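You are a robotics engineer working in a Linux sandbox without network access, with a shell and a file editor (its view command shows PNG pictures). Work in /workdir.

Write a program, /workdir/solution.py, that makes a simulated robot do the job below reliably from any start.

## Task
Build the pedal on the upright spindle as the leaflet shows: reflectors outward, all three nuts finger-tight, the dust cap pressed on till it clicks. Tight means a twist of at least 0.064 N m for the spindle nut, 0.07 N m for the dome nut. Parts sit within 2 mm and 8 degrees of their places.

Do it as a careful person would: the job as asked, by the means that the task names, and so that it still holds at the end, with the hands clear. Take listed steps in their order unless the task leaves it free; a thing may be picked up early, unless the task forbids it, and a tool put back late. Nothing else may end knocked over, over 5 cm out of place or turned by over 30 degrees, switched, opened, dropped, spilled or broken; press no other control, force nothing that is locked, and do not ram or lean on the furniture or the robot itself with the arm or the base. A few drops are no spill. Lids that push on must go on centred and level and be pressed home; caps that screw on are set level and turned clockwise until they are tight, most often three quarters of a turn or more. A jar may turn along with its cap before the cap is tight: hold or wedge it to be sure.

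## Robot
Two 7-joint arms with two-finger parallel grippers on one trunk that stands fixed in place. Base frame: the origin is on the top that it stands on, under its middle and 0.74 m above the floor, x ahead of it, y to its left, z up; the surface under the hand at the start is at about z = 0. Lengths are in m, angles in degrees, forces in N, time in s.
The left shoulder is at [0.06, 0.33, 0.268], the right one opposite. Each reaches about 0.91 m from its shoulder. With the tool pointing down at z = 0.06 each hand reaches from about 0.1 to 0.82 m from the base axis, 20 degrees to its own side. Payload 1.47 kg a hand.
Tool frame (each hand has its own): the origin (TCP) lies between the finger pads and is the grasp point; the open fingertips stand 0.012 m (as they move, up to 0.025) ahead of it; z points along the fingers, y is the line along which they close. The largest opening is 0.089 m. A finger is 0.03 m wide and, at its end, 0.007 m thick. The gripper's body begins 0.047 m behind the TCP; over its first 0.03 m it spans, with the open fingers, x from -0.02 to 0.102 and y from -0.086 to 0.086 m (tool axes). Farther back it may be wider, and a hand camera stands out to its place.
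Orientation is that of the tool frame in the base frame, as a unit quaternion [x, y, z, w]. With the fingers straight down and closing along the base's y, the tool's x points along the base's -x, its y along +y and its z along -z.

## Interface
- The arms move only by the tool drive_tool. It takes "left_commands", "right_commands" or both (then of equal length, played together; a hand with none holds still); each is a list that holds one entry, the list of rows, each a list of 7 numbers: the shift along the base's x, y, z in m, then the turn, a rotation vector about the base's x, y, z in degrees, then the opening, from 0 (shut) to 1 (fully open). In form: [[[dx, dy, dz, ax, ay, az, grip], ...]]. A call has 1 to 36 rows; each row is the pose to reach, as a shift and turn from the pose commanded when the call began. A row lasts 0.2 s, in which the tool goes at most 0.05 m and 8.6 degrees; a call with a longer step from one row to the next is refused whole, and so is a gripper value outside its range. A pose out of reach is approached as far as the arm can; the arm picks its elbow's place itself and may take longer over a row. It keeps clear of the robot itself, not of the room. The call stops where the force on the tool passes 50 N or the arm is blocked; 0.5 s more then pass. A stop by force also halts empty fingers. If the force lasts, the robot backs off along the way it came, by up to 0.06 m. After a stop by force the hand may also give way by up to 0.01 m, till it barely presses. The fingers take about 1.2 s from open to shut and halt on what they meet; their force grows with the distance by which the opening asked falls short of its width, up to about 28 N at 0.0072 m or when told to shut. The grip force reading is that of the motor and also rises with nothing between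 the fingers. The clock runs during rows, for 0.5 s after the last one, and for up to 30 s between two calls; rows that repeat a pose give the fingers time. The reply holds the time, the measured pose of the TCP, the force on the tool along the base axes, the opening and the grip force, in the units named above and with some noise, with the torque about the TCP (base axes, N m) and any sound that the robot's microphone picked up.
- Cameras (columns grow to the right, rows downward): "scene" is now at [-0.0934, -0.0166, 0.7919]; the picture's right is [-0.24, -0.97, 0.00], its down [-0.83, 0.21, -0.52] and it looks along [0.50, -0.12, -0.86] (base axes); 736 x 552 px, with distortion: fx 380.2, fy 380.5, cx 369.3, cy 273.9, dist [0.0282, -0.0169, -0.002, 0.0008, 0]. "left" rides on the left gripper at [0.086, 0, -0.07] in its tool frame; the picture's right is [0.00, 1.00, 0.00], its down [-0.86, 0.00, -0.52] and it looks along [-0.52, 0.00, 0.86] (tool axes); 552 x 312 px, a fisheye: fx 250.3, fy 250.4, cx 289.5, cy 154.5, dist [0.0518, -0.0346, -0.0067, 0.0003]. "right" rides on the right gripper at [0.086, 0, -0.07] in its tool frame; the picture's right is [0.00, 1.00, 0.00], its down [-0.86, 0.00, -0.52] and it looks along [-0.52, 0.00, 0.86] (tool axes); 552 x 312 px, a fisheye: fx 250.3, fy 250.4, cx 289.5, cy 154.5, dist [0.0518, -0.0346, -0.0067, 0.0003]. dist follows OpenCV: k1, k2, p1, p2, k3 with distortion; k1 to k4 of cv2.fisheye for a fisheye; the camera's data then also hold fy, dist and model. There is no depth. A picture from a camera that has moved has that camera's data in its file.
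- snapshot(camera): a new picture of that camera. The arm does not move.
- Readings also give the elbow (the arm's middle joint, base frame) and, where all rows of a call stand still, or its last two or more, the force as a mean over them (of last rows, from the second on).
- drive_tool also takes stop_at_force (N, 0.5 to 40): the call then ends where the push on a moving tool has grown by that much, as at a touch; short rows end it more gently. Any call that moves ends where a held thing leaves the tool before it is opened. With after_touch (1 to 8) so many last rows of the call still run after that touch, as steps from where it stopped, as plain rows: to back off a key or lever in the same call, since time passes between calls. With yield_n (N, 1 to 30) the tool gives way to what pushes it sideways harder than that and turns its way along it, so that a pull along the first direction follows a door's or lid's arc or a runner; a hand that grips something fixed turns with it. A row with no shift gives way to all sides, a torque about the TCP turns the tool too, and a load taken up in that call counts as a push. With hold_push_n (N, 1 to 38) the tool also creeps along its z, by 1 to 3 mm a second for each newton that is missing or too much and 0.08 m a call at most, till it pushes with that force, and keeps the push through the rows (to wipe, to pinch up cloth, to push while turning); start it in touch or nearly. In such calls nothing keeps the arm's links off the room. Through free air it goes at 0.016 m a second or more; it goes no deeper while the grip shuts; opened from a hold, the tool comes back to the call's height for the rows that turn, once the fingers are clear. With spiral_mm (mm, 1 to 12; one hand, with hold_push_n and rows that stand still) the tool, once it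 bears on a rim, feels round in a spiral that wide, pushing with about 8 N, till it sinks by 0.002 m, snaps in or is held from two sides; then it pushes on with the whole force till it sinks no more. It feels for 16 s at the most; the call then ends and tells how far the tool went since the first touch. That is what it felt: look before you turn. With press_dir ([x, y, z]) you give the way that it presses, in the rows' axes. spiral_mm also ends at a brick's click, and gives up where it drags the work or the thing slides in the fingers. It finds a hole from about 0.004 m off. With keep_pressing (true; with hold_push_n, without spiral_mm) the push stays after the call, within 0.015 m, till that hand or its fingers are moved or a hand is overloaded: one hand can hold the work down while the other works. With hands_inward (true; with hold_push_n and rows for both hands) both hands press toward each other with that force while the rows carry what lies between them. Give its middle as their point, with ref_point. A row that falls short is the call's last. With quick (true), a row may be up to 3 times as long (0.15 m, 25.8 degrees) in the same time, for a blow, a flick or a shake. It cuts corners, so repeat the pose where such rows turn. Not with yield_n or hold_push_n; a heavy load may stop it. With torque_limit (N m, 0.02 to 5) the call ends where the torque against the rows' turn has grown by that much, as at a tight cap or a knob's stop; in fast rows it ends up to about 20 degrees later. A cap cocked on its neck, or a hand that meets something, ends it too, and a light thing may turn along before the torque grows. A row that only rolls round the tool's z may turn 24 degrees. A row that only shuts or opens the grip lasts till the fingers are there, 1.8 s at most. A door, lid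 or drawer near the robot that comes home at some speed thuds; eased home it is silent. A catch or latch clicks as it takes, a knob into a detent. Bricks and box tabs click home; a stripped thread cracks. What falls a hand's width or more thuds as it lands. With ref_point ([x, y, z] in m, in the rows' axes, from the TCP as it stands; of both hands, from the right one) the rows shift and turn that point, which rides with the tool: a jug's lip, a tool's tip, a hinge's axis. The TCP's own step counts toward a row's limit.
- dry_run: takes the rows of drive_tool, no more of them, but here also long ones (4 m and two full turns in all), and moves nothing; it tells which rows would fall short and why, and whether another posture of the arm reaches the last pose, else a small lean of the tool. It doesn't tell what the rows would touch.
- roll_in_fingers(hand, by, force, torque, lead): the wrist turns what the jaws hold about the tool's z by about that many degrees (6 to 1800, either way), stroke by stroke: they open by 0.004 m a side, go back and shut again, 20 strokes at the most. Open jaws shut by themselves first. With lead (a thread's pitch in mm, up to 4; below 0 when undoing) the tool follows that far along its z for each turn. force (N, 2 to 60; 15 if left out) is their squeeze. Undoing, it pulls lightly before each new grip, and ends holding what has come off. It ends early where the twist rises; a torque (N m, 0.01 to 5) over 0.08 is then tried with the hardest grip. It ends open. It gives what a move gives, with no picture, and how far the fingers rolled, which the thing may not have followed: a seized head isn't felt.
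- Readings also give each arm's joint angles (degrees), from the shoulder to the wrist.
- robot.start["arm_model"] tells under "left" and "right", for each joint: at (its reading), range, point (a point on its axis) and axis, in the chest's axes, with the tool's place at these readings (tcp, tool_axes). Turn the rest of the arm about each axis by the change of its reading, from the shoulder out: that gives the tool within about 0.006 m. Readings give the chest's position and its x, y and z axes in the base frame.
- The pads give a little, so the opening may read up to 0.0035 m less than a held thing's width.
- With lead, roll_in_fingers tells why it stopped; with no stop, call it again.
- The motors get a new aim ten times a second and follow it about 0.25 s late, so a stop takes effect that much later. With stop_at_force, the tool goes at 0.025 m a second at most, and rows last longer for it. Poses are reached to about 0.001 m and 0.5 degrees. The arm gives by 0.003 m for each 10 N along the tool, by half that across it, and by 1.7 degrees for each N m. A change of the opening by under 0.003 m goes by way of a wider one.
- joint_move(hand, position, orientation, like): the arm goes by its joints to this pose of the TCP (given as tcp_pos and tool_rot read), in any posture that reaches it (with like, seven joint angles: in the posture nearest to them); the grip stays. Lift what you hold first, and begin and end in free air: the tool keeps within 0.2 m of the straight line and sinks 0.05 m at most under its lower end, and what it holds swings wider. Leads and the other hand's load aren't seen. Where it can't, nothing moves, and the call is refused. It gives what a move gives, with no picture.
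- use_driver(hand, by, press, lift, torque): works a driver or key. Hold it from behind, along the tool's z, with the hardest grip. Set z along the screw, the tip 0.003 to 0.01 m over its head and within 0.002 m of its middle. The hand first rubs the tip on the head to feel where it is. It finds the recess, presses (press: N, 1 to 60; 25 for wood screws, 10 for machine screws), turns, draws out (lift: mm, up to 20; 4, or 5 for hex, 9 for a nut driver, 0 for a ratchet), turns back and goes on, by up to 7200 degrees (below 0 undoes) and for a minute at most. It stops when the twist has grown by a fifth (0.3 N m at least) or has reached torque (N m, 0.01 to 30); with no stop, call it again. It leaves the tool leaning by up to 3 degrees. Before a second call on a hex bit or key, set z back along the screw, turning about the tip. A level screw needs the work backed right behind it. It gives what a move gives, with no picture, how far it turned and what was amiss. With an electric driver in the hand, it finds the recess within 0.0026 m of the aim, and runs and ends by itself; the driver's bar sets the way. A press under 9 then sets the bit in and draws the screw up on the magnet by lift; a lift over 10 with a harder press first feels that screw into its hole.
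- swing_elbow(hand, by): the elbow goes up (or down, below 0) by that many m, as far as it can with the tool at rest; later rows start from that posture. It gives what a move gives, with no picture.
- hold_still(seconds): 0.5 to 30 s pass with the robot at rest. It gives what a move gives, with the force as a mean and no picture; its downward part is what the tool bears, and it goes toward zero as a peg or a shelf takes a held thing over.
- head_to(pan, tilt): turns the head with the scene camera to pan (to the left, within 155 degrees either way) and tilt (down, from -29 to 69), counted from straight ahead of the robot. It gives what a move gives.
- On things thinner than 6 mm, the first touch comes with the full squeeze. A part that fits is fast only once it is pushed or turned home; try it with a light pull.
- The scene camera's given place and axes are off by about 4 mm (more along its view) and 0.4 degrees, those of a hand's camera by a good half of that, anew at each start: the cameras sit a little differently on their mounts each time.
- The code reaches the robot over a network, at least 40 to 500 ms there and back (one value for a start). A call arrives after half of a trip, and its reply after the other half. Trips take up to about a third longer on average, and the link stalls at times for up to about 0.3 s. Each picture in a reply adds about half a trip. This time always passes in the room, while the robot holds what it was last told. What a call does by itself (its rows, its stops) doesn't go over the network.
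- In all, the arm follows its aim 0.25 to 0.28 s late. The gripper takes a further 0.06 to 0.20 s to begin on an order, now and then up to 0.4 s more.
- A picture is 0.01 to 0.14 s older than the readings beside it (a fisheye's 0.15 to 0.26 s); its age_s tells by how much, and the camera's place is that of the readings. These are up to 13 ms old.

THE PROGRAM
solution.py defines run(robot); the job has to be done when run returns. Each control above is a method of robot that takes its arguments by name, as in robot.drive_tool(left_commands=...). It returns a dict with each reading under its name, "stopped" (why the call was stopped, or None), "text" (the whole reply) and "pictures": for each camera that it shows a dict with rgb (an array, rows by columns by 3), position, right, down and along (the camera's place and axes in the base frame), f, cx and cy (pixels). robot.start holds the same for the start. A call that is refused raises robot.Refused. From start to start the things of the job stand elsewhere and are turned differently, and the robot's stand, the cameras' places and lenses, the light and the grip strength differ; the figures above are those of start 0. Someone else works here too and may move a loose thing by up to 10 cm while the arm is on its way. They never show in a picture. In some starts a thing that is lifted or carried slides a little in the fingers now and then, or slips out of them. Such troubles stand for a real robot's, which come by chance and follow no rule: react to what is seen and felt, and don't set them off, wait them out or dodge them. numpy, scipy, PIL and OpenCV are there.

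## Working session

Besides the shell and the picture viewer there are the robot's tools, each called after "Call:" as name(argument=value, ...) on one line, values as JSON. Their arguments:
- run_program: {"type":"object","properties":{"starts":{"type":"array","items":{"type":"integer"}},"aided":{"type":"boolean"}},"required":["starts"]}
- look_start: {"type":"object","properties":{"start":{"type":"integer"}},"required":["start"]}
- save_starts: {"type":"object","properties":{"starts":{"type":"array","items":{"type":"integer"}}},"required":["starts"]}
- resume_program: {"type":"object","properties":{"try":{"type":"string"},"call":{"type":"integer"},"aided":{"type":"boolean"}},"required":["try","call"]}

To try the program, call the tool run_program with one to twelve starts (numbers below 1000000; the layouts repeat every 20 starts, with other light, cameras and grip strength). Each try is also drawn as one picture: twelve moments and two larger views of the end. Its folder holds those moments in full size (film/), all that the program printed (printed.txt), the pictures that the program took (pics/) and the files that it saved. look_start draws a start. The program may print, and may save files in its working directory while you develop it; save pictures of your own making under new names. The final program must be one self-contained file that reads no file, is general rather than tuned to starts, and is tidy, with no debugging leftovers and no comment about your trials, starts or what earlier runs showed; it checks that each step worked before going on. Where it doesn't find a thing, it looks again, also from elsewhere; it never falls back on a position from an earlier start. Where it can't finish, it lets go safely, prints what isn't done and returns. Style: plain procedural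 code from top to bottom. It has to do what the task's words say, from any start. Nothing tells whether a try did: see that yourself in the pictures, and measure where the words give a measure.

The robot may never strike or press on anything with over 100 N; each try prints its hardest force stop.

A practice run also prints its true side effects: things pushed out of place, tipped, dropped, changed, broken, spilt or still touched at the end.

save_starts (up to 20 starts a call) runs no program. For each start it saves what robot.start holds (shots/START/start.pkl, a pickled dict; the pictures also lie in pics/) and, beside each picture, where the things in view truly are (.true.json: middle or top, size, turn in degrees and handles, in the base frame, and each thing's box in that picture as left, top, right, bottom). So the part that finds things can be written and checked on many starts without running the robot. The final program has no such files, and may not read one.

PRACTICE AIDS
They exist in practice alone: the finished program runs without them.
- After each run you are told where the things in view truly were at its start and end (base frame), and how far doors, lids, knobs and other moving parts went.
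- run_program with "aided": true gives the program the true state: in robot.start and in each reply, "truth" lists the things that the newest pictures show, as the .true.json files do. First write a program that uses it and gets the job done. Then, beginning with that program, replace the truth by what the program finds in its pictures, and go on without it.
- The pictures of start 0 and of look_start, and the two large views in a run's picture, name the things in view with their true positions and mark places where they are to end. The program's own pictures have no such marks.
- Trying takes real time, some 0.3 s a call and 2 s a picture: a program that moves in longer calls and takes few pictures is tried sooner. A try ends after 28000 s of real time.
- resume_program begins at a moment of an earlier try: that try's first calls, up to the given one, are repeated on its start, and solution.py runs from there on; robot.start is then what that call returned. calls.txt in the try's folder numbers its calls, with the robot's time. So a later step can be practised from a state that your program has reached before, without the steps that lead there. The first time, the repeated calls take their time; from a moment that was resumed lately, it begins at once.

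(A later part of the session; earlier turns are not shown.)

```bash
cd /workdir; cat src/c_shapes.py
```

```text
# ---------------------------------------------------------------- shapes

def ring(diameter, z, x=0.0, y=0.0, corners=32):
    angles = np.arange(corners) * 2 * np.pi / corners
    return np.c_[x + diameter / 2 * np.cos(angles), y + diameter / 2 * np.sin(angles), np.full(corners, z)]


def cylinder(diameter, foot, top, x=0.0, y=0.0, corners=32):
    return np.vstack([ring(diameter, foot, x, y, corners), ring(diameter, top, x, y, corners)])


def hexagon(across_flats, foot, top, x=0.0, y=0.0):
    """A hexagonal prism with two flats facing along y."""
    return cylinder(across_flats / np.cos(np.pi / 6), foot, top, x, y, 6)


def block(length, width, foot, top, x=0.0, y=0.0, chamfer=0.0):
    corners = [(length / 2 - chamfer, width / 2), (length / 2, width / 2 - chamfer)]
    return np.array([(x + i * a, y + j * b, z) for a, b in corners for i in (-1, 1) for j in (-1, 1)
                     for z in (foot, top)])


def edge_samples(start, end, normal, other_normal, spacing):
    """Rows of point, direction and the normals of the two faces that meet along the edge."""
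    length = np.linalg.norm(end - start)
    count = max(1, round(length / spacing))
    return [(start + (end - start) * (k + 0.5) / count, (end - start) / length, normal, other_normal)
            for k in range(count)]


def make_shape(pieces, marks=(), spacing=2.5):
    """A shape from convex pieces, each given by its corners, and closed lines drawn on upper (+1) or lower (-1) faces."""
    hulls = [ConvexHull(piece) for piece in pieces]
    solids = [np.unique(np.round(hull.equations, 5), axis=0) for hull in hulls]
    edges = []
    for hull, solid in zip(hulls, solids):
        own = []
        for face, neighbours in enumerate(hull.neighbors):
            for other in neighbours[neighbours > face]:
                normals = hull.equations[[face, other], :3]
                if normals[0] @ normals[1] < 0.9999:
                    ends = hull.points[np.intersect1d(hull.simplices[face], hull.simplices[other])]
                    own += edge_samples(*ends, *normals, spacing)
        own = np.array(own)
        edges.append(own[distance_to([other for other in solids if other is not solid], own[:, 0]) > 0.05])
    for line, facing in marks:
        edges += [np.array(edge_samples(start, end, facing * UP, facing * UP, spacing))
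                  for start, end in zip(line, np.roll(line, -1, 0))]
    return SimpleNamespace(edges=np.vstack(edges), solids=solids, corners=np.vstack(pieces))


def distance_to(solids, points):
    """How far the points are outside the nearest solid (at least; below zero inside of it)."""
    nearest = np.full(len(points), 1e3)
    for planes in solids:
        nearest = np.minimum(nearest, (points @ planes[:, :3].T + planes[:, 3]).max(1))
    return nearest


def solids_at(shape, pose):
    return [planes @ inverse(pose) for planes in shape.solids]


def joined(things):
    """One shape from pairs of shape and pose."""
    edges = [shape.edges @ pose[:3, :3].T + np.outer([1, 0, 0, 0], pose[:3, 3]) for shape, pose in things]
    return SimpleNamespace(edges=np.vstack(edges), solids=[planes for thing in things for planes in solids_at(*thing)],
                           corners=np.vstack([apply(pose, shape.corners) for shape, pose in things]))


def hidden_by(solids, points, eye_point):
    hidden = np.zeros(len(points), bool)
    for planes in solids:
        outside = points @ planes[:, :3].T + planes[:, 3] + 0.15
        rate = (eye_point - points) @ planes[:, :3].T + 1e-9
        crossing = -outside / rate
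        hidden |= np.where(rate > 0, crossing, 1.0).min(1) > np.where(rate < 0, crossing, 0.0).max(1).clip(0)
    return hidden


ROD_RADIUS, SPINDLE_TOP, BOARD_TOP, STAND_TOP = 29.0, 131.0, 10.0, 6.0
SLOT = np.array([(12, 6.5), (10.3, 6.5), (10.3, 8.3), (6.6, 8.3), (6.6, -8.3), (10.3, -8.3), (10.3, -6.5), (12, -6.5)])

STAND_FITTINGS = ([block(29.7, 37.3, STAND_TOP, 22.3), cylinder(7.8, 22.3, SPINDLE_TOP - 1, corners=24), cylinder(17.8, 33, 36.2)]
                  + [hexagon(9.7, STAND_TOP, 10.3, x, y) for x in (-25, 25) for y in (-35, 35)])
STAND = make_shape([block(70, 90, 0, STAND_TOP)] + STAND_FITTINGS, spacing=4)
STAND_DETAIL = make_shape(STAND_FITTINGS, spacing=2)
STAND_DETAIL.edges = STAND_DETAIL.edges[STAND_DETAIL.edges[:, 0, 2] > 9.9]
LEAFLET = make_shape([np.array([(x, y, z) for x, z in ((0, 0), (134, 265), (193, 0)) for y in (-210, 210)], float)],
                     spacing=8)
LEAFLET.edges = LEAFLET.edges[LEAFLET.edges[:, 0, 0] < 0.506 * LEAFLET.edges[:, 0, 2] + 1]
LARGE_BEARING = make_shape([cylinder(22, 0, 6)], [(ring(d, z), side) for d in (10, 13.4, 18.8)
                                                  for z, side in ((6, 1), (0, -1))])
SMALL_BEARING = make_shape([cylinder(16, 0, 5, corners=24)], [(ring(8.2, z, corners=20), side)
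                                                              for z, side in ((5, 1), (0, -1))])
WASHER = make_shape([cylinder(15, 0, 1.8, corners=24)], [(ring(8.4, z, corners=20), side)
                                                         for z, side in ((1.8, 1), (0, -1))])
SPINDLE_NUT = make_shape([hexagon(13, 0, 6.5)], [(ring(8.4, z, corners=20), side)
                                                 for z, side in ((6.5, 1), (0, -1))], spacing=1.5)
BARREL = make_shape([block(86, 29, 8, 10.5, chamfer=1.5), cylinder(21, 10.5, 83.5), cylinder(26, 0, 8)]
                    + [cylinder(5, 10.5, 81.5, x, corners=16) for x in (-ROD_RADIUS, ROD_RADIUS)],
                    [(ring(16.5, 83.5), 1)], spacing=3.5)
TREAD = make_shape([block(18.6, 24, 0, 62, -2.7), block(5.4, 3.7, 0, 62, 9.3, 10.15), block(5.4, 3.7, 0, 62, 9.3, -10.15),
                    block(1.7, 1.8, 0, 62, 11.15, 7.4), block(1.7, 1.8, 0, 62, 11.15, -7.4)],
                   [(ring(6, z, corners=12), side) for z, side in ((62, 1), (0, -1))])
TREAD_END = SimpleNamespace(edges=TREAD.edges[TREAD.edges[:, 0, 2] > 61.9], solids=TREAD.solids)
REFLECTOR = make_shape([block(3, 16, 0, 61)])
END_PLATE = make_shape([block(86, 29, 0, 2.5, chamfer=1.5)],
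                       [(line, side) for z, side in ((2.5, 1), (0, -1))
                        for line in (ring(22, z), ring(5.9, z, -ROD_RADIUS, corners=12), ring(5.9, z, ROD_RADIUS, corners=12))],
                       spacing=3.5)
DOME_NUT = make_shape([hexagon(11, 0, 8.5), np.vstack([ring(10.4 * np.cos(a), 8.5 + 4.7 * np.sin(a), corners=16)
                                                       for a in (0, 0.45, 0.9, 1.35)])],
                      [(ring(5, 0, corners=10), -1)], spacing=1.8)
DUST_CAP = make_shape([np.vstack([cylinder(25, 0, 18), ring(14, 19.5)])], [(ring(21, 0), -1)])
PEG = make_shape([cylinder(12, 0, 27, corners=8)])
REFLECTOR_HOLDER = make_shape([block(10, 24, 0, 19)])


# ---------------------------------------------------------------- fitting shapes to pictures

def seen_edges(view, shape, pose, blockers=()):
    """The shape's edge samples that the view can show: their numbers, pixels, normals and whether on the outline."""
    camera_point = apply(inverse(pose), eye(view))
    points, along, first, second = shape.edges.transpose(1, 0, 2)
    facing = [((camera_point - points) * normal).sum(1) > 0 for normal in (first, second)]
    bend = (first * second).sum(1)
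    outline = facing[0] != facing[1]
    numbers = np.flatnonzero(outline | (facing[0] & facing[1] & ((bend < 0.6) | (bend > 0.99995))))
    numbers = numbers[~hidden_by(shape.solids, points[numbers], camera_point)]
    placed = apply(pose, points[numbers])
    pixels = project(view, placed)
    way = project(view, apply(pose, points[numbers] + 0.1 * along[numbers])) - pixels
    normals = way[:, ::-1] * [1, -1] / (np.linalg.norm(way, axis=1, keepdims=True) + 1e-9)
    keep = (sample(view.open_sight, pixels) > 0.99) & ~hidden_by(blockers, placed, eye(view))
    return numbers[keep], pixels[keep], normals[keep], outline[numbers[keep]]


def nearest_edges(view, pixels, normals, reach):
    """How far along each normal the clearest edge within reach lies, and its contrast."""
    steps = np.arange(-reach - 1, reach + 1.01, 0.25)
    lines = pixels[:, None] + normals[:, None] * steps[:, None]
    beside = 0.8 * normals[:, None, ::-1] * [1, -1]
    profile = sum(sample(view.light, lines + k * beside, cv2.INTER_CUBIC) for k in (-1, 0, 1)) / 3
    gain = 68 / (np.abs(profile[..., 0]).mean(1, keepdims=True) + 0.02) ** 0.55
    slope, steps = np.linalg.norm(profile[:, 4:] - profile[:, :-4], axis=2) * gain, steps[3:-3]
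    before, here, after = slope[:, :-2], slope[:, 1:-1], slope[:, 2:]
    peaks = here * (here >= before) * (here >= after)
    best = np.arange(len(pixels)), (peaks * np.exp(-(steps / reach) ** 2)).argmax(1)
    bend = np.minimum(before[best] - 2 * here[best] + after[best], -1e-6)
    return steps[best[1]] + 0.125 * np.clip((before[best] - after[best]) / bend, -2, 2), peaks[best]


def fit(views, shape, placed, spreads, reaches=(4, 2.5, 1.5, 1.2), blockers=()):
    """The pose placed(*values) whose edges meet the pictures' edges; spreads tell how far values may be from zero."""
    values = np.zeros(len(spreads))
    for reach in reaches:
        pose, found = placed(*values), []
        for view in views:
            numbers, pixels, normals, outline = seen_edges(view, shape, pose, blockers)
            if len(numbers) > 3:
                offsets, contrast = nearest_edges(view, pixels, normals, reach)
                weights = np.sqrt(np.clip(contrast - 2.5, 0, 20) / 20) * np.where(outline, 1.0, 0.6)
                found.append((view, shape.edges[numbers, 0], pixels + normals * offsets[:, None], normals * weights[:, None]))
        if not found:
            break

        def misses(trial):
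            pose = placed(*trial)
            return np.concatenate([((project(view, apply(pose, points)) - targets) * normals).sum(1)
                                   for view, points, targets, normals in found])

        now = misses(values)
        slopes = np.array([(misses(values + 0.01 * unit) - now) / 0.01 for unit in np.eye(len(values))]).T
        prior, change = (0.5 / np.array(spreads)) ** 2, np.zeros(len(values))
        for _ in range(15):
            trusted = slopes.T / (1 + ((now + slopes @ change) / max(0.3, reach / 5)) ** 2)
            change = -np.linalg.solve(trusted @ slopes + np.diag(prior), trusted @ now + prior * values)
        values = values + change
    return placed(*values)


def edge_match(views, shape, pose, moves=np.zeros((1, 3)), blockers=()):
    """How well the pictures' edges follow the shape's, from about 0 to 1, with the pose shifted by each of the moves."""
    total, count = np.zeros(len(moves)), 8.0
    for view in views:
        numbers, pixels, normals, outline = seen_edges(view, shape, pose, blockers)
        if len(numbers) > 3:
            points = apply(pose, shape.edges[numbers, 0])
            weights = np.where(outline, 1.0, 0.5)
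            doubled = np.c_[normals[:, 0] ** 2 - normals[:, 1] ** 2, 2 * normals[:, 0] * normals[:, 1]]
            if np.abs(moves).max() < 6:
                slopes = project(view, points + np.eye(3)[:, None]) - pixels
                moved = np.float32(moves) @ np.float32(slopes).reshape(3, -1) + np.float32(pixels).ravel()
            else:
                moved = project(view, points + moves[:, None])
            grain = sample(view.grain, moved.reshape(-1, 2)).reshape(len(moves), -1)
            total += grain @ np.float32(doubled * weights[:, None]).ravel()
            count += weights.sum()
    return total / count
```

```bash
cd /workdir; cat src/d_find.py
```

```text
# ---------------------------------------------------------------- the parts

# A tone is what sets a part off from the wood, as weights of lightness, warmth and greenness, and the
# lowest and highest that these three can be on the part.
BLACK = (-1.6, 0, 0), (-2.0, -0.3, -0.03), (-0.3, 0.05, 0.03)
GUNMETAL = (-1.6, 0, 0), (-1.0, -0.2, -0.03), (-0.3, 0.3, 0.03)
STEEL = (0, -6, 0), (-0.45, -0.3, -0.035), (0.5, 0.1, 0.02)
RED_SEAL = (0, 0, -12), (-0.5, -0.1, -0.13), (0.2, 0.3, -0.03)
BRASS = (0, 0, 9), (-0.4, 0.2, 0.04), (0.3, 0.7, 0.2)
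AMBER = (0, 2.2, 0), (-0.7, 0.4, -0.03), (0.2, 1.6, 0.2)


def hold(height, depth, width, yaws, offsets=(0,), leans=(0,), ahead=0.0, tip=0.0, fuss=0.3):
    """Ways to grip a resting part: the point of it at height and ahead lies that deep between the pads and off
    their middle by an offset.

    tip is the change of lean that stands a fallen part up; fuss is the cost of each degree off the first lean.
    The hand may be raised by give, and shuts to the opening.
    """
    return SimpleNamespace(height=height, depth=depth, width=width, yaws=yaws, offsets=offsets, leans=leans,
                           ahead=ahead, tip=tip, fuss=fuss, give=depth - 2, opening=0.0)


def any_hold(height, depth, width, yaws):
    return hold(height, depth, width, yaws, (0, -7, 7, -12, 12), (0, -15, 15, -30, 30, 45), fuss=0.07)


def pinch(thickness, width, yaws, leans, ahead=0.0):
    """A light grip with the fingers' corners, for a thin part on the ground: their flat ends would ride up over it."""
    way = hold(thickness, thickness, width, yaws, (-14,), leans, ahead, fuss=0.1)
    way.give, way.opening = 2.0, width - 1.3 * thickness
    return way


def rest(pose, height, footprint, period, holds, spare_holds=(), holder=None):
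    """One way for a part to rest: its pose on the ground, and the height and size of the section that is looked for.

    period is the turn after which it looks the same (0 if round). holds are for fitting it or standing it up,
    spare_holds only for moving it to a free place. holder is the height of its foot on its own holder.
    """
    spare_holds = [*spare_holds, any_hold(holds[0].height, holds[0].depth, holds[0].width, holds[0].yaws)]
    return SimpleNamespace(pose=pose, height=height, footprint=footprint, period=period, holds=holds,
                           spare_holds=spare_holds, holder=holder)


def lying(length, height, roll=0.0, slope=0.0):
    """On its side, with its top toward x."""
    return shift(z=height) @ turn(y=90 + slope) @ shift(z=-length / 2) @ turn(z=roll)


def on_edge(thickness, height, width, roll=0.0):
    """A ring or nut that stands on its rim."""
    return rest(lying(thickness, height / 2, roll), height / 2, (10, 10), 180,
                [hold(height / 2, 4, width, ACROSS, (-11,), tip=42)])


def kind(name, shape, tone, usual_match, rests, count=1):
    return SimpleNamespace(name=name, shape=shape, tone=tone, usual_match=usual_match, rests=rests, count=count)


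UPRIGHT = np.eye(4)
ALL_ROUND, ON_FLATS, ACROSS, ALONG = range(0, 360, 15), range(0, 360, 60), (0, 180), (90, 270)
SLIGHT_LEANS, LEANS = (0, -12, 12), (0, -15, 15)
KINDS = {entry.name: entry for entry in [
    kind("end plate", END_PLATE, STEEL, 0.8, [
        rest(UPRIGHT, 2.5, (86, 29), 180, [hold(2.5, 7.5, 29, ACROSS), pinch(2.5, 29, ACROSS, (10,))],
             [pinch(2.5, 29, ACROSS, (10, 20, 30), ahead) for ahead in (-25, 0, 25)], holder=18)]),
    kind("barrel", BARREL, STEEL, 0.55, [
        rest(UPRIGHT, 10.5, (86, 29), 180, [hold(68, 17, 21, ACROSS)]),
        rest(lying(83.5, 12.7, 90, 3.1), 19, (83, 21), 360,
             [hold(12, 7, 63, (0,), (-8,), (50, 45, 55), ahead=12, tip=-93.1),
              hold(12, 7, 63, (180,), (8,), (-38,), ahead=-12, tip=93.1)])]),
    kind("tread", TREAD, BLACK, 0.55, [
        rest(UPRIGHT, 45, (24, 24), 360, [hold(52, 11, 24, ACROSS, leans=LEANS)], [any_hold(52, 11, 24, ALONG)]),
        rest(lying(62, 12), 14, (62, 24), 180, [hold(15, 10, 24, ACROSS, (-3,), (50, 45, 55), ahead=18, tip=-90)],
             [any_hold(15, 10, 62, ALONG)])], count=2),
    kind("dust cap", DUST_CAP, BLACK, 0.75, [
        rest(UPRIGHT, 10, (22, 22), 0, [hold(13, 6.5, 25, ALL_ROUND, leans=LEANS)]),
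        rest(lying(19.5, 12.5), 12, (21, 21), 360, [hold(12.5, 6, 25, (0,), (-6,), (48,), tip=-75),
                                                    hold(12.5, 6, 25, (180,), (-6,), (-20,), tip=72)]),
        rest(shift(z=19.5) @ turn(x=180), 10, (22, 22), 0, [hold(11, 6, 25, ALL_ROUND, (-6,), (-15,), tip=65)])]),
    kind("reflector", REFLECTOR, AMBER, 0.42, [
        rest(UPRIGHT, 40, (6, 16), 180, [hold(54, 7, 3, ALONG)], holder=10),
        rest(lying(61, 1.5), 3, (61, 16), 180, [pinch(3, 16, ACROSS, (45,), 24)],
             [pinch(3, 16, ACROSS, (10, 20, 30), ahead) for ahead in (-20, 0, 20)])], count=2),
    kind("small bearing", SMALL_BEARING, RED_SEAL, 0.45, [
        rest(UPRIGHT, 5, (14, 14), 0, [hold(5, 6, 16, ALL_ROUND, leans=SLIGHT_LEANS)], holder=22),
        on_edge(5, 16, 16)]),
    kind("large bearing", LARGE_BEARING, RED_SEAL, 0.37, [
        rest(UPRIGHT, 6, (19, 19), 0, [hold(6, 7.5, 22, ALL_ROUND, leans=SLIGHT_LEANS)], holder=22),
        on_edge(6, 22, 22)]),
    kind("washer", WASHER, BRASS, 0.52, [
        rest(UPRIGHT, 2, (13, 13), 0, [hold(1.8, 6, 15, ALL_ROUND, leans=SLIGHT_LEANS),
                                       pinch(1.8, 15, ALL_ROUND, (30, 20))], holder=22)]),
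    kind("spindle nut", SPINDLE_NUT, GUNMETAL, 0.53, [
        rest(UPRIGHT, 5, (13, 13), 60, [hold(6, 5, 13, ON_FLATS)], [any_hold(6, 4, 14, ALL_ROUND)], holder=22),
        on_edge(6.5, 13, 15, 30)]),
    kind("dome nut", DOME_NUT, STEEL, 0.32, [
        rest(UPRIGHT, 8, (10, 10), 60, [hold(6, 3.5, 12, ON_FLATS)], [any_hold(8.8, 6.3, 12, ALL_ROUND)]),
        rest(lying(13, 5.5, 30), 7, (10, 10), 360, [hold(6, 3.5, 12.7, (0,), (-12,), (55,), tip=-63),
                                                    hold(6, 4, 12.7, (180,), (-12,), tip=58)],
             [any_hold(6, 3.5, 12.7, ACROSS)])], count=2)]}

# parts are those found on the table; built are those on the spindle, whose seats are in the frame of the pedal.
# mistakes are finds that a closer look did not bear out.
room = SimpleNamespace(stand=None, pedal=None, leaflets=[], holders=[], parts=[], built=[], mistakes=[], boards=None,
                       clutter=None, first_views=None)


# ---------------------------------------------------------------- finding things

MAP_STEP = 2.0
MAP_LEVELS = np.array([3, 9, 19, 26, 50])
SURE = 0.8


def leaflet_solids():
    return [planes for pose in room.leaflets for planes in solids_at(LEAFLET, pose)]


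def colour_map(views, low, high, z, step=MAP_STEP):
    """The colour that the views agree on at each spot of a level plane, and the number of views that see the spot.

    The tints are the middle ones; the lightness is one of the lightest, so that tall dark things don't smear.
    """
    spots = np.float32(plane(low, high, step, z))
    coarse = spots[::4, ::4]
    colours, seen = [], []
    for view in views:
        pixels = project(view, spots)
        blocked = hidden_by(leaflet_solids(), coarse.reshape(-1, 3), eye(view)).reshape(coarse.shape[:2])
        blocked = np.kron(blocked, np.ones((4, 4), bool))[:spots.shape[0], :spots.shape[1]]
        seen.append((sample(view.open_sight, pixels) > 0.99) & ~blocked)
        colours.append(np.where(seen[-1][..., None], sample(view.colour, pixels), np.inf))
    count = np.sum(seen, 0)
    ranks = np.round((count[..., None] - 1).clip(0) * [0.85, 0.5, 0.5]).astype(int)
    agreed = np.take_along_axis(np.sort(colours, 0), ranks[None], 0)[0]
    return np.where(count[..., None] > 0, agreed, 0).astype(np.float32), count


def is_wood(colour):
    return (colour[..., 0] > -0.6) & (colour[..., 1] > -0.05) & (colour[..., 1] < 0.45) & (np.abs(colour[..., 2]) < 0.04)


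def is_blue(colour):
    return colour[..., 1] < -0.35


def mean_over(image, mask):
    return cv2.filter2D(image, -1, np.float32(mask / mask.sum()))


def turned_axes(reach, step, angle):
    """Coordinates along and across a direction, on a square of cells."""
    x, y = np.mgrid[-int(reach / step):int(reach / step) + 1, -int(reach / step):int(reach / step) + 1] * step
    cosine, sine, _ = heading(angle)
    return x * cosine + y * sine, y * cosine - x * sine


def peaks(responses, spacing, least, most):
    """The best responses of a stack that lie apart: the value, cell and layer of each."""
    best, found = np.max(responses, 0), []
    while len(found) < most and best.max() > least:
        cell = np.array(np.unravel_index(best.argmax(), best.shape))
        found.append((best.max(), cell, np.argmax([layer[tuple(cell)] for layer in responses])))
        best[tuple(map(slice, (cell - spacing).clip(0), cell + spacing + 1))] = 0
    return found


def likely_spots(colour, usable, tone, footprint, most):
    """Places and turns at which a rectangle has the tone and stands out on all sides from the wood or the stand."""
    length, width = footprint
    weights, lowest, highest = map(np.float32, tone)
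    colour = np.where(is_blue(colour)[..., None], np.float32(0), colour)
    strength = np.maximum(colour @ weights, 0.3 * colour @ weights)
    in_tone = np.exp(-np.maximum(lowest - colour, colour - highest).clip(0) @ np.float32([5, 12, 60]))
    ground = np.float32(is_wood(colour))
    turns = np.arange(0, 180, 10) if length != width else [0]
    responses = []
    for angle in turns:
        along, across = turned_axes(np.hypot(length, width) / 2 + 9, MAP_STEP, angle)
        beyond_end, beyond_side = np.abs(along) - length / 2, np.abs(across) - width / 2
        outside = np.maximum(beyond_end, beyond_side)
        band = (outside > 2) & (outside < 8)
        sides = [band & (beyond_end >= beyond_side) & (along * sign > 0) for sign in (-1, 1)]
        sides += [band & (beyond_end < beyond_side) & (across * sign > 0) for sign in (-1, 1)]
        around = [mean_over(strength, side) for side in sides]
        contrast = mean_over(strength, outside < 0) - (np.max(around, 0) + np.mean(around, 0)) / 2
        responses.append(np.tanh(2 * contrast) * mean_over(in_tone, outside < 0) * (0.15 + mean_over(ground, band)) * usable)
    return [(score, cell * MAP_STEP, turns[layer])
            for score, cell, layer in peaks(responses, max(4, int(0.7 * width / MAP_STEP)), 0.08, most)]


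def nearest_views(views, point, count):
    """The nearest views that have the point in open sight."""
    point = np.array([point], float)
    showing = [view for view in views if sample(view.open_sight, project(view, point))[0] > 0.99
               and not hidden_by(leaflet_solids(), point, eye(view))[0]]
    return sorted(showing, key=lambda view: np.linalg.norm(eye(view) - point))[:count]


def level_moves(reach, step):
    return plane((-reach, -reach), (reach + 0.1, reach + 0.1), step, 0).reshape(-1, 3)


def best_match(views, shape, poses, moves, blockers=()):
    scores = [edge_match(views, shape, pose, moves, blockers) for pose in poses]
    which, move = np.unravel_index(np.argmax(scores), np.shape(scores))
    return scores[which][move], shift(*moves[move]) @ poses[which]


def find_stand(views, low, high):
    """The blue plate with a spindle on it, or None."""
    colour, count = colour_map(views, low, high, STAND_TOP)
    blue = np.float32(is_blue(colour) & (count > 1))
    turns = np.arange(-90, 90, 5)
    responses = []
    for angle in turns:
        along, across = turned_axes(70, MAP_STEP, angle)
        outside = np.maximum(np.abs(along) - 35, np.abs(across) - 45)
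        responses.append(mean_over(blue, outside < 0) - mean_over(blue, (outside > 0) & (outside < 8)))
    found = []
    for _, cell, layer in peaks(responses, 25, 0.3, 3):
        spot = shift(*(low + cell * MAP_STEP))
        found.append(best_match(nearest_views(views, spot[:3, 3], 8), STAND,
                                [spot @ turn(z=turns[layer] + more) for more in (-8, -4, 0, 4, 8)], level_moves(12, 1.5)))
    score, pose = max(found, key=lambda entry: entry[0], default=(0, None))
    return pose if score > 0.13 else None


def move_camera(views, error):
    camera.offset = camera.offset + error
    for view in views:
        view.pose = shift(*-error) @ view.pose


def calibrate(views, stand):
    """Fits the errors of the camera's given place along with the stand, whose heights are known; returns its pose."""
    terms = np.vstack([np.c_[np.eye(3)[:, :2], view.tool[:3, :3]] for view in views])
    steady = np.linalg.lstsq(terms, np.concatenate([(view.pose - view.tool)[:3, 3] for view in views]), None)[0]
    move_camera(views, np.array([*steady[:2], 0]))
    for shape, reaches in ((STAND, (6, 4, 3, 2)), (STAND_DETAIL, (2, 1.5, 1.2))):
        mount, before = camera.mount, stand

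        def placed(x, y, z, yaw, *error):
            camera.mount = mount @ shift(*error[:3]) @ turn(*error[3:])
            return shift(x, y, z) @ before @ turn(z=yaw)

        stand = fit(views, shape, placed, [9, 9, 1, 5, 4, 4, 4, 0.5, 0.5, 0.5], reaches)
    move_camera(views, UP * stand[2, 3])
    for view in views:
        develop(view)
    return shift(z=-stand[2, 3]) @ stand


def find_leaflets(views, low, high):
    """The leaning cards, by the long straight edge where their paper meets the table."""
    step = 4.0
    colour, count = colour_map(views, low, high, 0, step)
    paper = np.float32(np.where(count > 0, (colour[..., 1] < -0.05) & (colour[..., 0] > -0.4), 0.4))
    turns = np.arange(-30, 31, 2)
    responses = []
    for angle in turns:
        behind, along = turned_axes(240, step, angle)
        within, beside = np.abs(along) < 210, (np.abs(along) > 210) & (np.abs(along) < 234)
        responses.append(mean_over(paper, within & (behind > 0) & (behind < 16))
                         - mean_over(paper, within & (behind < 0) & (behind > -16))
                         - 0.3 * mean_over(paper, beside & (behind > 0) & (behind < 16)))
    poses = []
    for _, cell, layer in peaks(responses, np.array([40, 75]), 0.35, 5):
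        rough = shift(*(low + cell * step)) @ turn(z=turns[layer])
        _, rough = best_match(views, LEAFLET, [rough], plane((-4, -60), (5, 61), 2, 0).reshape(-1, 3) @ rough[:3, :3].T)
        poses.append(fit(views, LEAFLET, lambda x, y, yaw: rough @ shift(x, y) @ turn(z=yaw), [20, 20, 5], (6, 4, 2)))
    return [pose for pose in poses if edge_match(views, LEAFLET, pose)[0] > 0.4]


def refit(views, shape, pose, blockers=(), reaches=(2.5, 1.5, 1.2), rise=0.01, lean=0.01):
    """The pose slid and turned on its ground to fit the pictures best; rise and lean tell how far it may do these."""
    middle = apply(pose, shape.corners.mean(0))
    return fit(views, shape, lambda x, y, z, *spin: shift(x, y, z) @ about(middle, turn(*spin)) @ pose,
               [5, 5, rise, lean, lean, 15], reaches, blockers)


def height_of(sort):
    return sort.shape.corners[:, 2].max()


def middle_of(part):
    return apply(part.pose, (part.kind.shape.corners.min(0) + part.kind.shape.corners.max(0)) / 2)


def grounds_at(spot, way):
    """The heights on which a part may rest there."""
    on_stand = np.all(np.abs(apply(inverse(room.stand), [*spot, 0])[:2]) < (42, 52))
    return ([STAND_TOP, 0.0] if on_stand else [0.0, BOARD_TOP]) + ([way.holder] if way.holder else [])


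def right_way_round(views, shape, pose, way, blockers=()):
    """The quarter turn of the pose that fits best; a tread's is told by the slot in its upper end."""
    flips = [pose @ inverse(way.pose) @ turn(z=yaw) @ way.pose for yaw in (0, 90, 180, 270)]
    best = best_match(views, TREAD_END if shape is TREAD else shape, flips, level_moves(1.2, 0.6), blockers)[1]
    return refit(views, shape, best, blockers, (1.5, 1.2))


def examine(views, sort, way, spot, angle, reach=5):
    """The part of that sort, resting that way, that fits best near the spot; a long one lies near the angle."""
    views = nearest_views(views, [*spot, (way.holder or 0) + way.height], 7)
    turns = np.arange(0, np.clip(way.period, 1, 180), 15)
    if way.footprint[0] > 50:
        turns = np.add.outer(np.arange(0, way.period, 180), angle + np.array([-8, 0, 8])).ravel()
    rough = [best_match(views, sort.shape, [shift(*spot, ground) @ turn(z=yaw) @ way.pose for yaw in turns],
                        level_moves(reach, reach / 4)) for ground in grounds_at(spot, way)]
    least = max(0.2 * sort.usual_match, 0.6 * max(match for match, _ in rough))
    poses = [refit(views, sort.shape, pose) for match, pose in rough if match > least] or [rough[0][1]]
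    match, pose = best_match(views, sort.shape, poses, np.zeros((1, 3)))
    if way.period == 360 and match > least:
        pose = right_way_round(views, sort.shape, pose, way)
    return SimpleNamespace(kind=sort, rest=way, pose=pose, match=edge_match(views, sort.shape, pose)[0] / sort.usual_match)


def let_lean(views, part):
    """Tilts the part's pose if it fits clearly better so, as it does where the part rests on an edge."""
    shape, middle = part.kind.shape, middle_of(part)
    steep = 10 if np.ptp(shape.corners, axis=0).max() > 50 else 25
    tilts = [np.zeros(3)] + [heading(way) * steep * share for way in range(0, 360, 45) for share in (0.5, 1)]
    moves = np.vstack([level_moves(4, 1) + UP * z for z in (-4, -2, 0, 2, 4, 5.5)])
    rough = best_match(views, shape, [about(middle, turn(*tilt)) @ part.pose for tilt in tilts], moves)[1]
    pose = refit(views, shape, rough, rise=3, lean=6)
    match = edge_match(views, shape, pose)[0] / part.kind.usual_match
    if match > 1.3 * part.match and np.hypot(*turn_between(part.pose, pose)[:2]) > steep / 4:
        part.pose, part.match = pose, match


def changes_between(views, earlier, low, high):
    """Marks the spots of an area round which the views differ from earlier ones taken from the same places."""
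    spots = np.float32(plane(low, high, MAP_STEP, STAND_TOP))
    total, count = 0.0, 0.1
    for pair in zip(views, earlier):
        pixels = [project(view, spots) for view in pair]
        now, before = (sample(cv2.GaussianBlur(view.colour, (0, 0), 1), at) for view, at in zip(pair, pixels))
        seen = np.prod([sample(view.open_sight, at) for view, at in zip(pair, pixels)], 0) > 0.99
        total, count = total + seen * np.minimum(np.abs(now - before) @ np.float32([1, 2, 5]), 0.4), count + seen
    return widened(np.float32(total / count > 0.2), 14)


def stand_rims(low, high):
    """Marks the spots of an area on the stand's bolts and along its edges, whose colour is like that of steel."""
    spots = plane(low, high, MAP_STEP, 0)
    near = np.linalg.norm(spots - room.stand[:3, 3], axis=-1) < 70
    local = apply(inverse(room.stand), spots[near])
    near[near] = (np.abs(distance_to(STAND.solids, local + 3 * UP)) < 2) | (distance_to(STAND_DETAIL.solids, local + 8 * UP) < 2)
    return near


def proposals(views, sort, way, low, high, maps, within):
    """Where parts may rest that way within an area, the likeliest first; maps keeps the area's colour maps."""
    spots = []
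    grounds = (0, STAND_TOP, BOARD_TOP, way.holder or 0)
    for level in {MAP_LEVELS[np.abs(MAP_LEVELS - ground - way.height).argmin()] for ground in grounds}:
        if level not in maps:
            maps[level] = colour_map(views, low, high, level)
            maps[level][0][stand_rims(low, high)] = 0
        colour, count = maps[level]
        spots += [(tone, low + spot, angle)
                  for tone, spot, angle in likely_spots(colour, (count > 1) * within, sort.tone, way.footprint, 20)]
    return sorted(spots, key=lambda entry: -entry[0])[:12 + 12 * sort.count]


def is_taken(point, parts):
    """Whether the point lies on one of the parts, on a leaflet, on the stand's fittings or on what is built."""
    things = [(part.kind.shape, part.pose) for part in parts] + [(STAND_DETAIL, room.stand)] + built_things()
    solids = [planes for thing in things for planes in solids_at(*thing)] + leaflet_solids()
    return distance_to(solids, np.array([point]))[0] < 3.5


def is_false(part):
    """Whether a find is some other known thing, or one that has been mistaken for such a part before."""
    section = apply(part.pose @ inverse(part.rest.pose), UP * part.rest.height)
    inside_holder = middle_of(part)[2] < 18 and any(np.linalg.norm((pose[:3, 3] - section)[:2]) < 6 for _, pose, _ in room.holders)
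    return (inside_holder or is_taken(middle_of(part), room.parts) or is_taken(section, room.parts)
            or any(other.kind is part.kind and other.rest is part.rest and other.match < SURE
                   and np.linalg.norm(middle_of(other) - middle_of(part)) < 5 for other in room.mistakes))


def built_things():
    return [(part.kind.shape, room.pedal @ part.seat) for part in room.built]


def count_missing(sort):
    return max(0, sort.count - sum(part.kind is sort for part in room.parts + room.built))


def find_parts(views, low, high, sorts, within=1):
    """Adds the missing parts of these sorts that the views show within an area, or its marked spots, to the room's list."""
    maps = {}
    for sort in sorts:
        missing = count_missing(sort)
        found, sure = [], []
        for way in sort.rests:
            for tone, spot, angle in proposals(views, sort, way, low, high, maps, within) if len(sure) < missing else ():
                if len(sure) >= missing and tone < 0.9 * min(part.tone for part in sure):
                    break
                if not is_taken([*spot, (way.holder or 0) + way.height], room.parts + sure):
                    part = examine(views, sort, way, spot, angle)
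                    part.tone = tone
                    found.append(part)
                    sure += [part] if part.match > SURE and not is_false(part) else []
        for part in sorted(found, key=lambda part: -part.match * part.tone):
            if missing and part.match > 0.5 and not is_false(part):
                room.parts.append(part)
                missing -= 1
```

```bash
cd /workdir; cat src/e_room.py
```

```text
# ---------------------------------------------------------------- what is in the way

MAP_LOW, MAP_HIGH = np.array([-100, -900]), np.array([800, 500])
MAP_SIZE = ((MAP_HIGH - MAP_LOW) / MAP_STEP).astype(int)
MARGINS = (0, 2, 4, 6, 10, 14)


def cells(points):
    """The height maps' cells under the points, as an index."""
    return tuple(np.round((points[..., :2] - MAP_LOW) / MAP_STEP).astype(int).clip(0, MAP_SIZE - 1).T)


def widened(heights, margin):
    size = 2 * int(margin / MAP_STEP) + 1
    return cv2.dilate(heights, cv2.getStructuringElement(cv2.MORPH_ELLIPSE, (size, size)))


def known_things(without=None):
    return ([(STAND, room.stand)] + [(LEAFLET, pose) for pose in room.leaflets] + built_things()
            + [(shape, pose) for shape, pose, owner in room.holders if owner is not without]
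            + [(part.kind.shape, part.pose) for part in room.parts if part is not without])


def heights_of(things):
    """A map of how high the things stand over each cell."""
    heights = np.zeros(MAP_SIZE, np.float32)
    for shape, pose in things:
        rows, columns = cells(apply(pose, shape.corners))
        low, high = np.array([rows.min(), columns.min()]).clip(1) - 1, np.minimum([rows.max() + 2, columns.max() + 2], MAP_SIZE)
        spots = plane(MAP_LOW + low * MAP_STEP, MAP_LOW + high * MAP_STEP, MAP_STEP, 0)
        window = heights[low[0]:high[0], low[1]:high[1]]
        for planes in solids_at(shape, pose):
            slope = np.where(np.abs(planes[:, 2]) < 1e-6, 1e-6, planes[:, 2])
            crossing = -(spots @ planes[:, :3].T + planes[:, 3] - np.hypot(planes[:, 0], planes[:, 1])) / slope
            top, bottom = crossing[..., slope > 0].min(-1), crossing[..., slope < 0].max(-1)
            np.maximum(window, np.where(top >= bottom, top, 0), out=window)
    return heights


def map_boards(views):
    """The boards are of a warmer wood than the table. Other kits' are thicker, and the wide ones hold tall, thin things."""
    colour, _ = colour_map(views, MAP_LOW, MAP_HIGH, BOARD_TOP - 1)
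    warm = cv2.morphologyEx(np.uint8(colour[..., 1] > 0.12), cv2.MORPH_OPEN, np.ones((7, 7), np.uint8))
    heights = np.zeros(MAP_SIZE, np.float32)
    for outline in cv2.findContours(warm, cv2.RETR_EXTERNAL, cv2.CHAIN_APPROX_SIMPLE)[0]:
        board = cv2.fillConvexPoly(np.zeros_like(warm), cv2.convexHull(outline), 1)
        inside = cv2.distanceTransform(board, cv2.DIST_L2, 3) * MAP_STEP
        if any(board[cells(pose[:3, 3])] for _, pose, _ in room.holders):
            np.maximum(heights, BOARD_TOP * board, out=heights)
        elif inside.max() > 15:
            np.maximum(heights, np.minimum(25 * board + 4 * inside * (inside.max() > 62), 130), out=heights)
    return heights


def map_clutter(views):
    """How high unknown things may stand: up to where no view sees the wood through them, with little overhang."""
    evidence = []
    for view in views:
        known = np.zeros(view.open_sight.shape, np.uint8)
        for shape, pose in known_things():
            pixels = project(view, apply(pose, shape.edges[:, 0]))
            if sample(view.open_sight, pixels).any():
                cv2.fillConvexPoly(known, cv2.convexHull(np.round(pixels).astype(np.int32)), 1)
        telling = view.open_sight * (1 - cv2.dilate(known, np.ones((5, 5), np.uint8)))
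        evidence.append(np.stack([telling, telling * ~is_wood(view.colour)], -1))
    spots = np.float32(plane(MAP_LOW, MAP_HIGH, 2 * MAP_STEP, 0))
    heights = np.zeros(spots.shape[:2], np.float32)
    maybe = footing = np.ones(heights.shape, bool)
    for z in range(4, 200, 8):
        points = spots[maybe] + np.float32(UP * z)
        telling, against = sum(sample(image, project(view, points)) for view, image in zip(views, evidence)).T
        heights[maybe] = np.where((telling > 1.5) & (against > 0.85 * telling), z + 6, heights[maybe])
        if z == 28:
            footing = widened(heights, 8) > 0
        if z >= 28:
            maybe = footing & (widened(heights, 4) > z - 30)
    return np.kron(heights, np.ones((2, 2), np.float32))


def load_points(opening):
    """Points all over the hand and what it holds, in the tool frame."""
    points = hand_points(round(opening))
    if arm.held:
        points = np.vstack([points, apply(arm.held.in_hand, arm.held.kind.shape.edges[:, 0])])
    return points


def obstacles(without=None):
    """Height maps of the known and of the unknown things, widened by each of the margins."""
    known = np.maximum(room.boards, heights_of(known_things(without)))
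    return [[widened(heights, margin) for margin in MARGINS] for heights in (known, room.clutter)]


def clearances(maps, points):
    """By how many of the margins the points clear the known and the unknown things; 0 where they meet them."""
    under = cells(points)
    return [sum(bool(np.all(points[:, 2] > heights[under] + 0.4)) for heights in stack) for stack in maps]


def lift_needed(maps, pose, opening):
    points = apply(pose, load_points(opening))
    under = cells(points)
    return max(0.0, np.max(np.maximum(maps[0][-1][under], maps[1][-1][under]) + (20 if arm.held else 12) - points[:, 2]))


def hover(maps, pose, opening):
    """The pose, raised till the hand is well clear of everything."""
    return shift(z=lift_needed(maps, pose, opening)) @ pose


def route(maps, goal, other_way=False):
    """Up, across at a height that clears everything, and down to the goal; a load rises only as its way asks."""
    height = (min if arm.held else max)(arm.aim[2, 3], goal[2, 3])
    start, end = (shift(z=height - pose[2, 3]) @ pose for pose in (arm.aim, goal))
    across = [start] + way_across(start, end, other_way)
    needs = [lift_needed(maps, pose, grip_gap()) for pose in across]
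    lifts = np.maximum.accumulate(ndimage.maximum_filter1d(needs, 5 if arm.held else 2 * len(needs)))
    return through(arm.aim, [shift(z=lift) @ pose for lift, pose in zip(lifts, across)] + [goal])


def grip_gap():
    return gap() if arm.held else arm.opening


def proven_route(maps, goal):
    """A route to the goal that the arm can follow, or None."""
    for other_way in (False, True) if abs(wrist_roll_at(goal)) > 125 else (False,):
        poses = route(maps, goal, other_way)
        some = poses[::-int(np.ceil(len(poses) / MAX_ROWS))][::-1]
        reply = ask("dry_run", right_commands=[rows_for(arm.aim, some, [arm.opening] * len(some))])
        if "right hand would fall short" not in reply:
            return poses
    return None


def travel(goal):
    maps = obstacles()
    doubtful = abs(wrist_roll_at(goal)) > 125
    stop = drive(doubtful and proven_route(maps, goal) or route(maps, goal))
    if stop == FELL_SHORT:
        stop = drive(proven_route(maps, goal) or route(maps, goal))
    if stop:
        raise Trouble(stop)


def is_alike(pose, other):
    return np.linalg.norm(pose[:3, 3] - other[:3, 3]) < 16 and np.linalg.norm(turn_between(pose, other)) < 10


def limit_cost(pose):
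    """Grows near the ends of the wrist's range, and where the arm would have to fold up against its own base."""
    from_base = np.hypot(*(apply(pose, [-22, 0, -150]) - arm.base)[:2])
    return max(0.0, abs(wrist_roll_at(pose)) - 150) / 6 + max(0.0, 180 - 0.18 * pose[2, 3] - from_base) / 3


def wrist_cost(pose):
    """Grows with the wrist's way to the pose, and steeply near the ends of its range."""
    return abs(wrist_roll_at(pose) - arm.reading["right_joint angles"][6]) / 180 + limit_cost(pose)


# ---------------------------------------------------------------- looking round

SURVEY = [(400, -150, -15), (400, 50, 0), (220, 50, 0), (230, -130, 0), (240, -150, 180), (240, 50, 180), (420, 50, 180),
          (420, -150, 180), (420, -350, 180), (280, -340, 180), (250, -550, 180), (420, -550, 180), (400, -350, 30),
          (400, -550, 10), (230, -550, 0)]
SECOND_SURVEY = [(330, -450, 90), (480, -250, 90), (330, -250, -90), (480, -50, -90), (330, -50, 90), (180, -50, -90),
                 (330, 130, -90), (480, 130, 0), (180, -480, 90), (480, -450, -90)]
SURVEY_HEIGHT = 300.0
SEARCH_LOW, SEARCH_HIGH = np.array([-30, -700]), np.array([600, 220])


def views_from_above(places):
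    """Views from a height that clears everything on the table."""
    views = []
    for x, y, yaw in places:
        rise(max(0.0, SURVEY_HEIGHT - arm.aim[2, 3]))
        drive(way_across(arm.aim, hand_pose([x, y, SURVEY_HEIGHT], yaw)))
        views.append(look())
    return views


def views_round_stand():
    """Near views from all sides, with the hand leaning to and fro."""
    views = []
    first = bearing(room.stand[:3, 3] - arm.base) + 30
    for k in range(6):
        yaw = first + 60 * k
        point = room.stand[:3, 3] + UP * (175, 210)[k % 2] + heading(yaw + 90) * (30, -30, 0)[k % 3]
        lean = (-12, 18)[k % 2]
        travel(hover(obstacles(), hand_pose(point + heading(yaw) * 1.5 * lean, yaw, lean), arm.opening))
        views.append(look())
    return views


def survey():
    """Finds the stand, calibrates the camera on it, and maps the parts and all else on the table."""
    room.boards = room.clutter = np.zeros(MAP_SIZE, np.float32)
    views = views_from_above(SURVEY)
    learn_table_colour(views)
    room.first_views = list(views)
    room.stand = find_stand(views, SEARCH_LOW, SEARCH_HIGH)
    if room.stand is None:
        views += views_from_above(SECOND_SURVEY)
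        room.stand = find_stand(views, SEARCH_LOW, SEARCH_HIGH)
    if room.stand is None:
        raise Missing("the stand with the spindle was not found")
    room.leaflets = find_leaflets(views, np.array([100, -1100]), np.array([800, 700]))
    views += views_round_stand()
    room.pedal = room.stand = calibrate(views, room.stand)
    find_parts(views, SEARCH_LOW, SEARCH_HIGH, KINDS.values())
    for part in room.parts:
        if part.rest.holder and abs(part.pose[2, 3] - part.rest.holder) < 1:
            shape = REFLECTOR_HOLDER if part.kind.shape is REFLECTOR else PEG
            room.holders.append((shape, shift(z=-part.pose[2, 3]) @ part.pose, part))
    room.boards, room.clutter = map_boards(views), map_clutter(views)


def views_of(point, count, height):
    """Views of a point from several sides, with the hand at least that height over it."""
    maps = obstacles()
    hiding = [planes for shape, pose in known_things() if distance_to(solids_at(shape, pose), np.array([point]))[0] > 4
              for planes in solids_at(shape, pose)]
    options = []
    for yaw, (back, lean) in product(range(0, 360, 20), ((0, 0), (35, 0), (-30, 15), (40, -15))):
        pose = hover(maps, hand_pose(point + UP * height - heading(yaw) * back, yaw, lean), grip_gap())
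        hidden = hidden_by(hiding, np.array([point]), apply(pose, [86, 0, -70]))[0]
        options.append(((pose[2, 3] - point[2]) / 50 + 4 * hidden + abs(back) / 70, pose))
    views = []
    for _ in range(count + 14):
        if len(views) == count or not options:
            break
        pose = options.pop(int(np.argmin([cost + wrist_cost(pose) for cost, pose in options])))[1]
        if proven_route(maps, pose):
            travel(pose)
            views.append(look())
        near = 55 if views and is_alike(views[-1].tool, pose) else 5
        options = [(cost + (abs(wrap(hand_yaw(other) - hand_yaw(pose))) < near) * (5 if near > 5 else 0.5), other)
                   for cost, other in options]
    if not views:
        raise Trouble("the hand finds no place to look from")
    return views


def take_stock():
    """Finds the loose parts anew after they may have moved, first of all where something has changed."""
    set_opening(FULL_OPENING)
    views = views_from_above(SURVEY)
    changed = changes_between(views, room.first_views, SEARCH_LOW, SEARCH_HIGH)
    room.parts = [part for part in room.parts
                  if edge_match(nearest_views(views, middle_of(part), 7), part.kind.shape, part.pose)[0]
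                  > 0.6 * min(part.match, 1) * part.kind.usual_match]
    for within in (changed, 1):
        find_parts(views, SEARCH_LOW, SEARCH_HIGH, KINDS.values(), within)
    room.clutter = map_clutter(views)


def search(sort, around):
    """Looks for a missing part near a place, then over the whole table from two sets of places; returns it."""
    before = list(room.parts)
    for attempt in range(around is None, 3):
        if attempt == 0:
            find_parts(views_of(np.array([*around[:2], 10.0]), 5, 190), around[:2] - 150, around[:2] + 150, [sort])
        elif attempt == 1:
            take_stock()
        else:
            find_parts(views_from_above(SECOND_SURVEY), SEARCH_LOW, SEARCH_HIGH, [sort])
        for part in room.parts:
            if part.kind is sort and not any(part is old for old in before):
                return part
    raise Missing(f"a {sort.name} was not found")


def is_on_table(sort):
    """Whether all parts of that sort that aren't built lie on the table."""
    if count_missing(sort):
        take_stock()
        for part in [part for part in room.parts if part.kind is sort and part.match < SURE]:
            if not look_closely(part):
                forget(part)
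    return not count_missing(sort)
```

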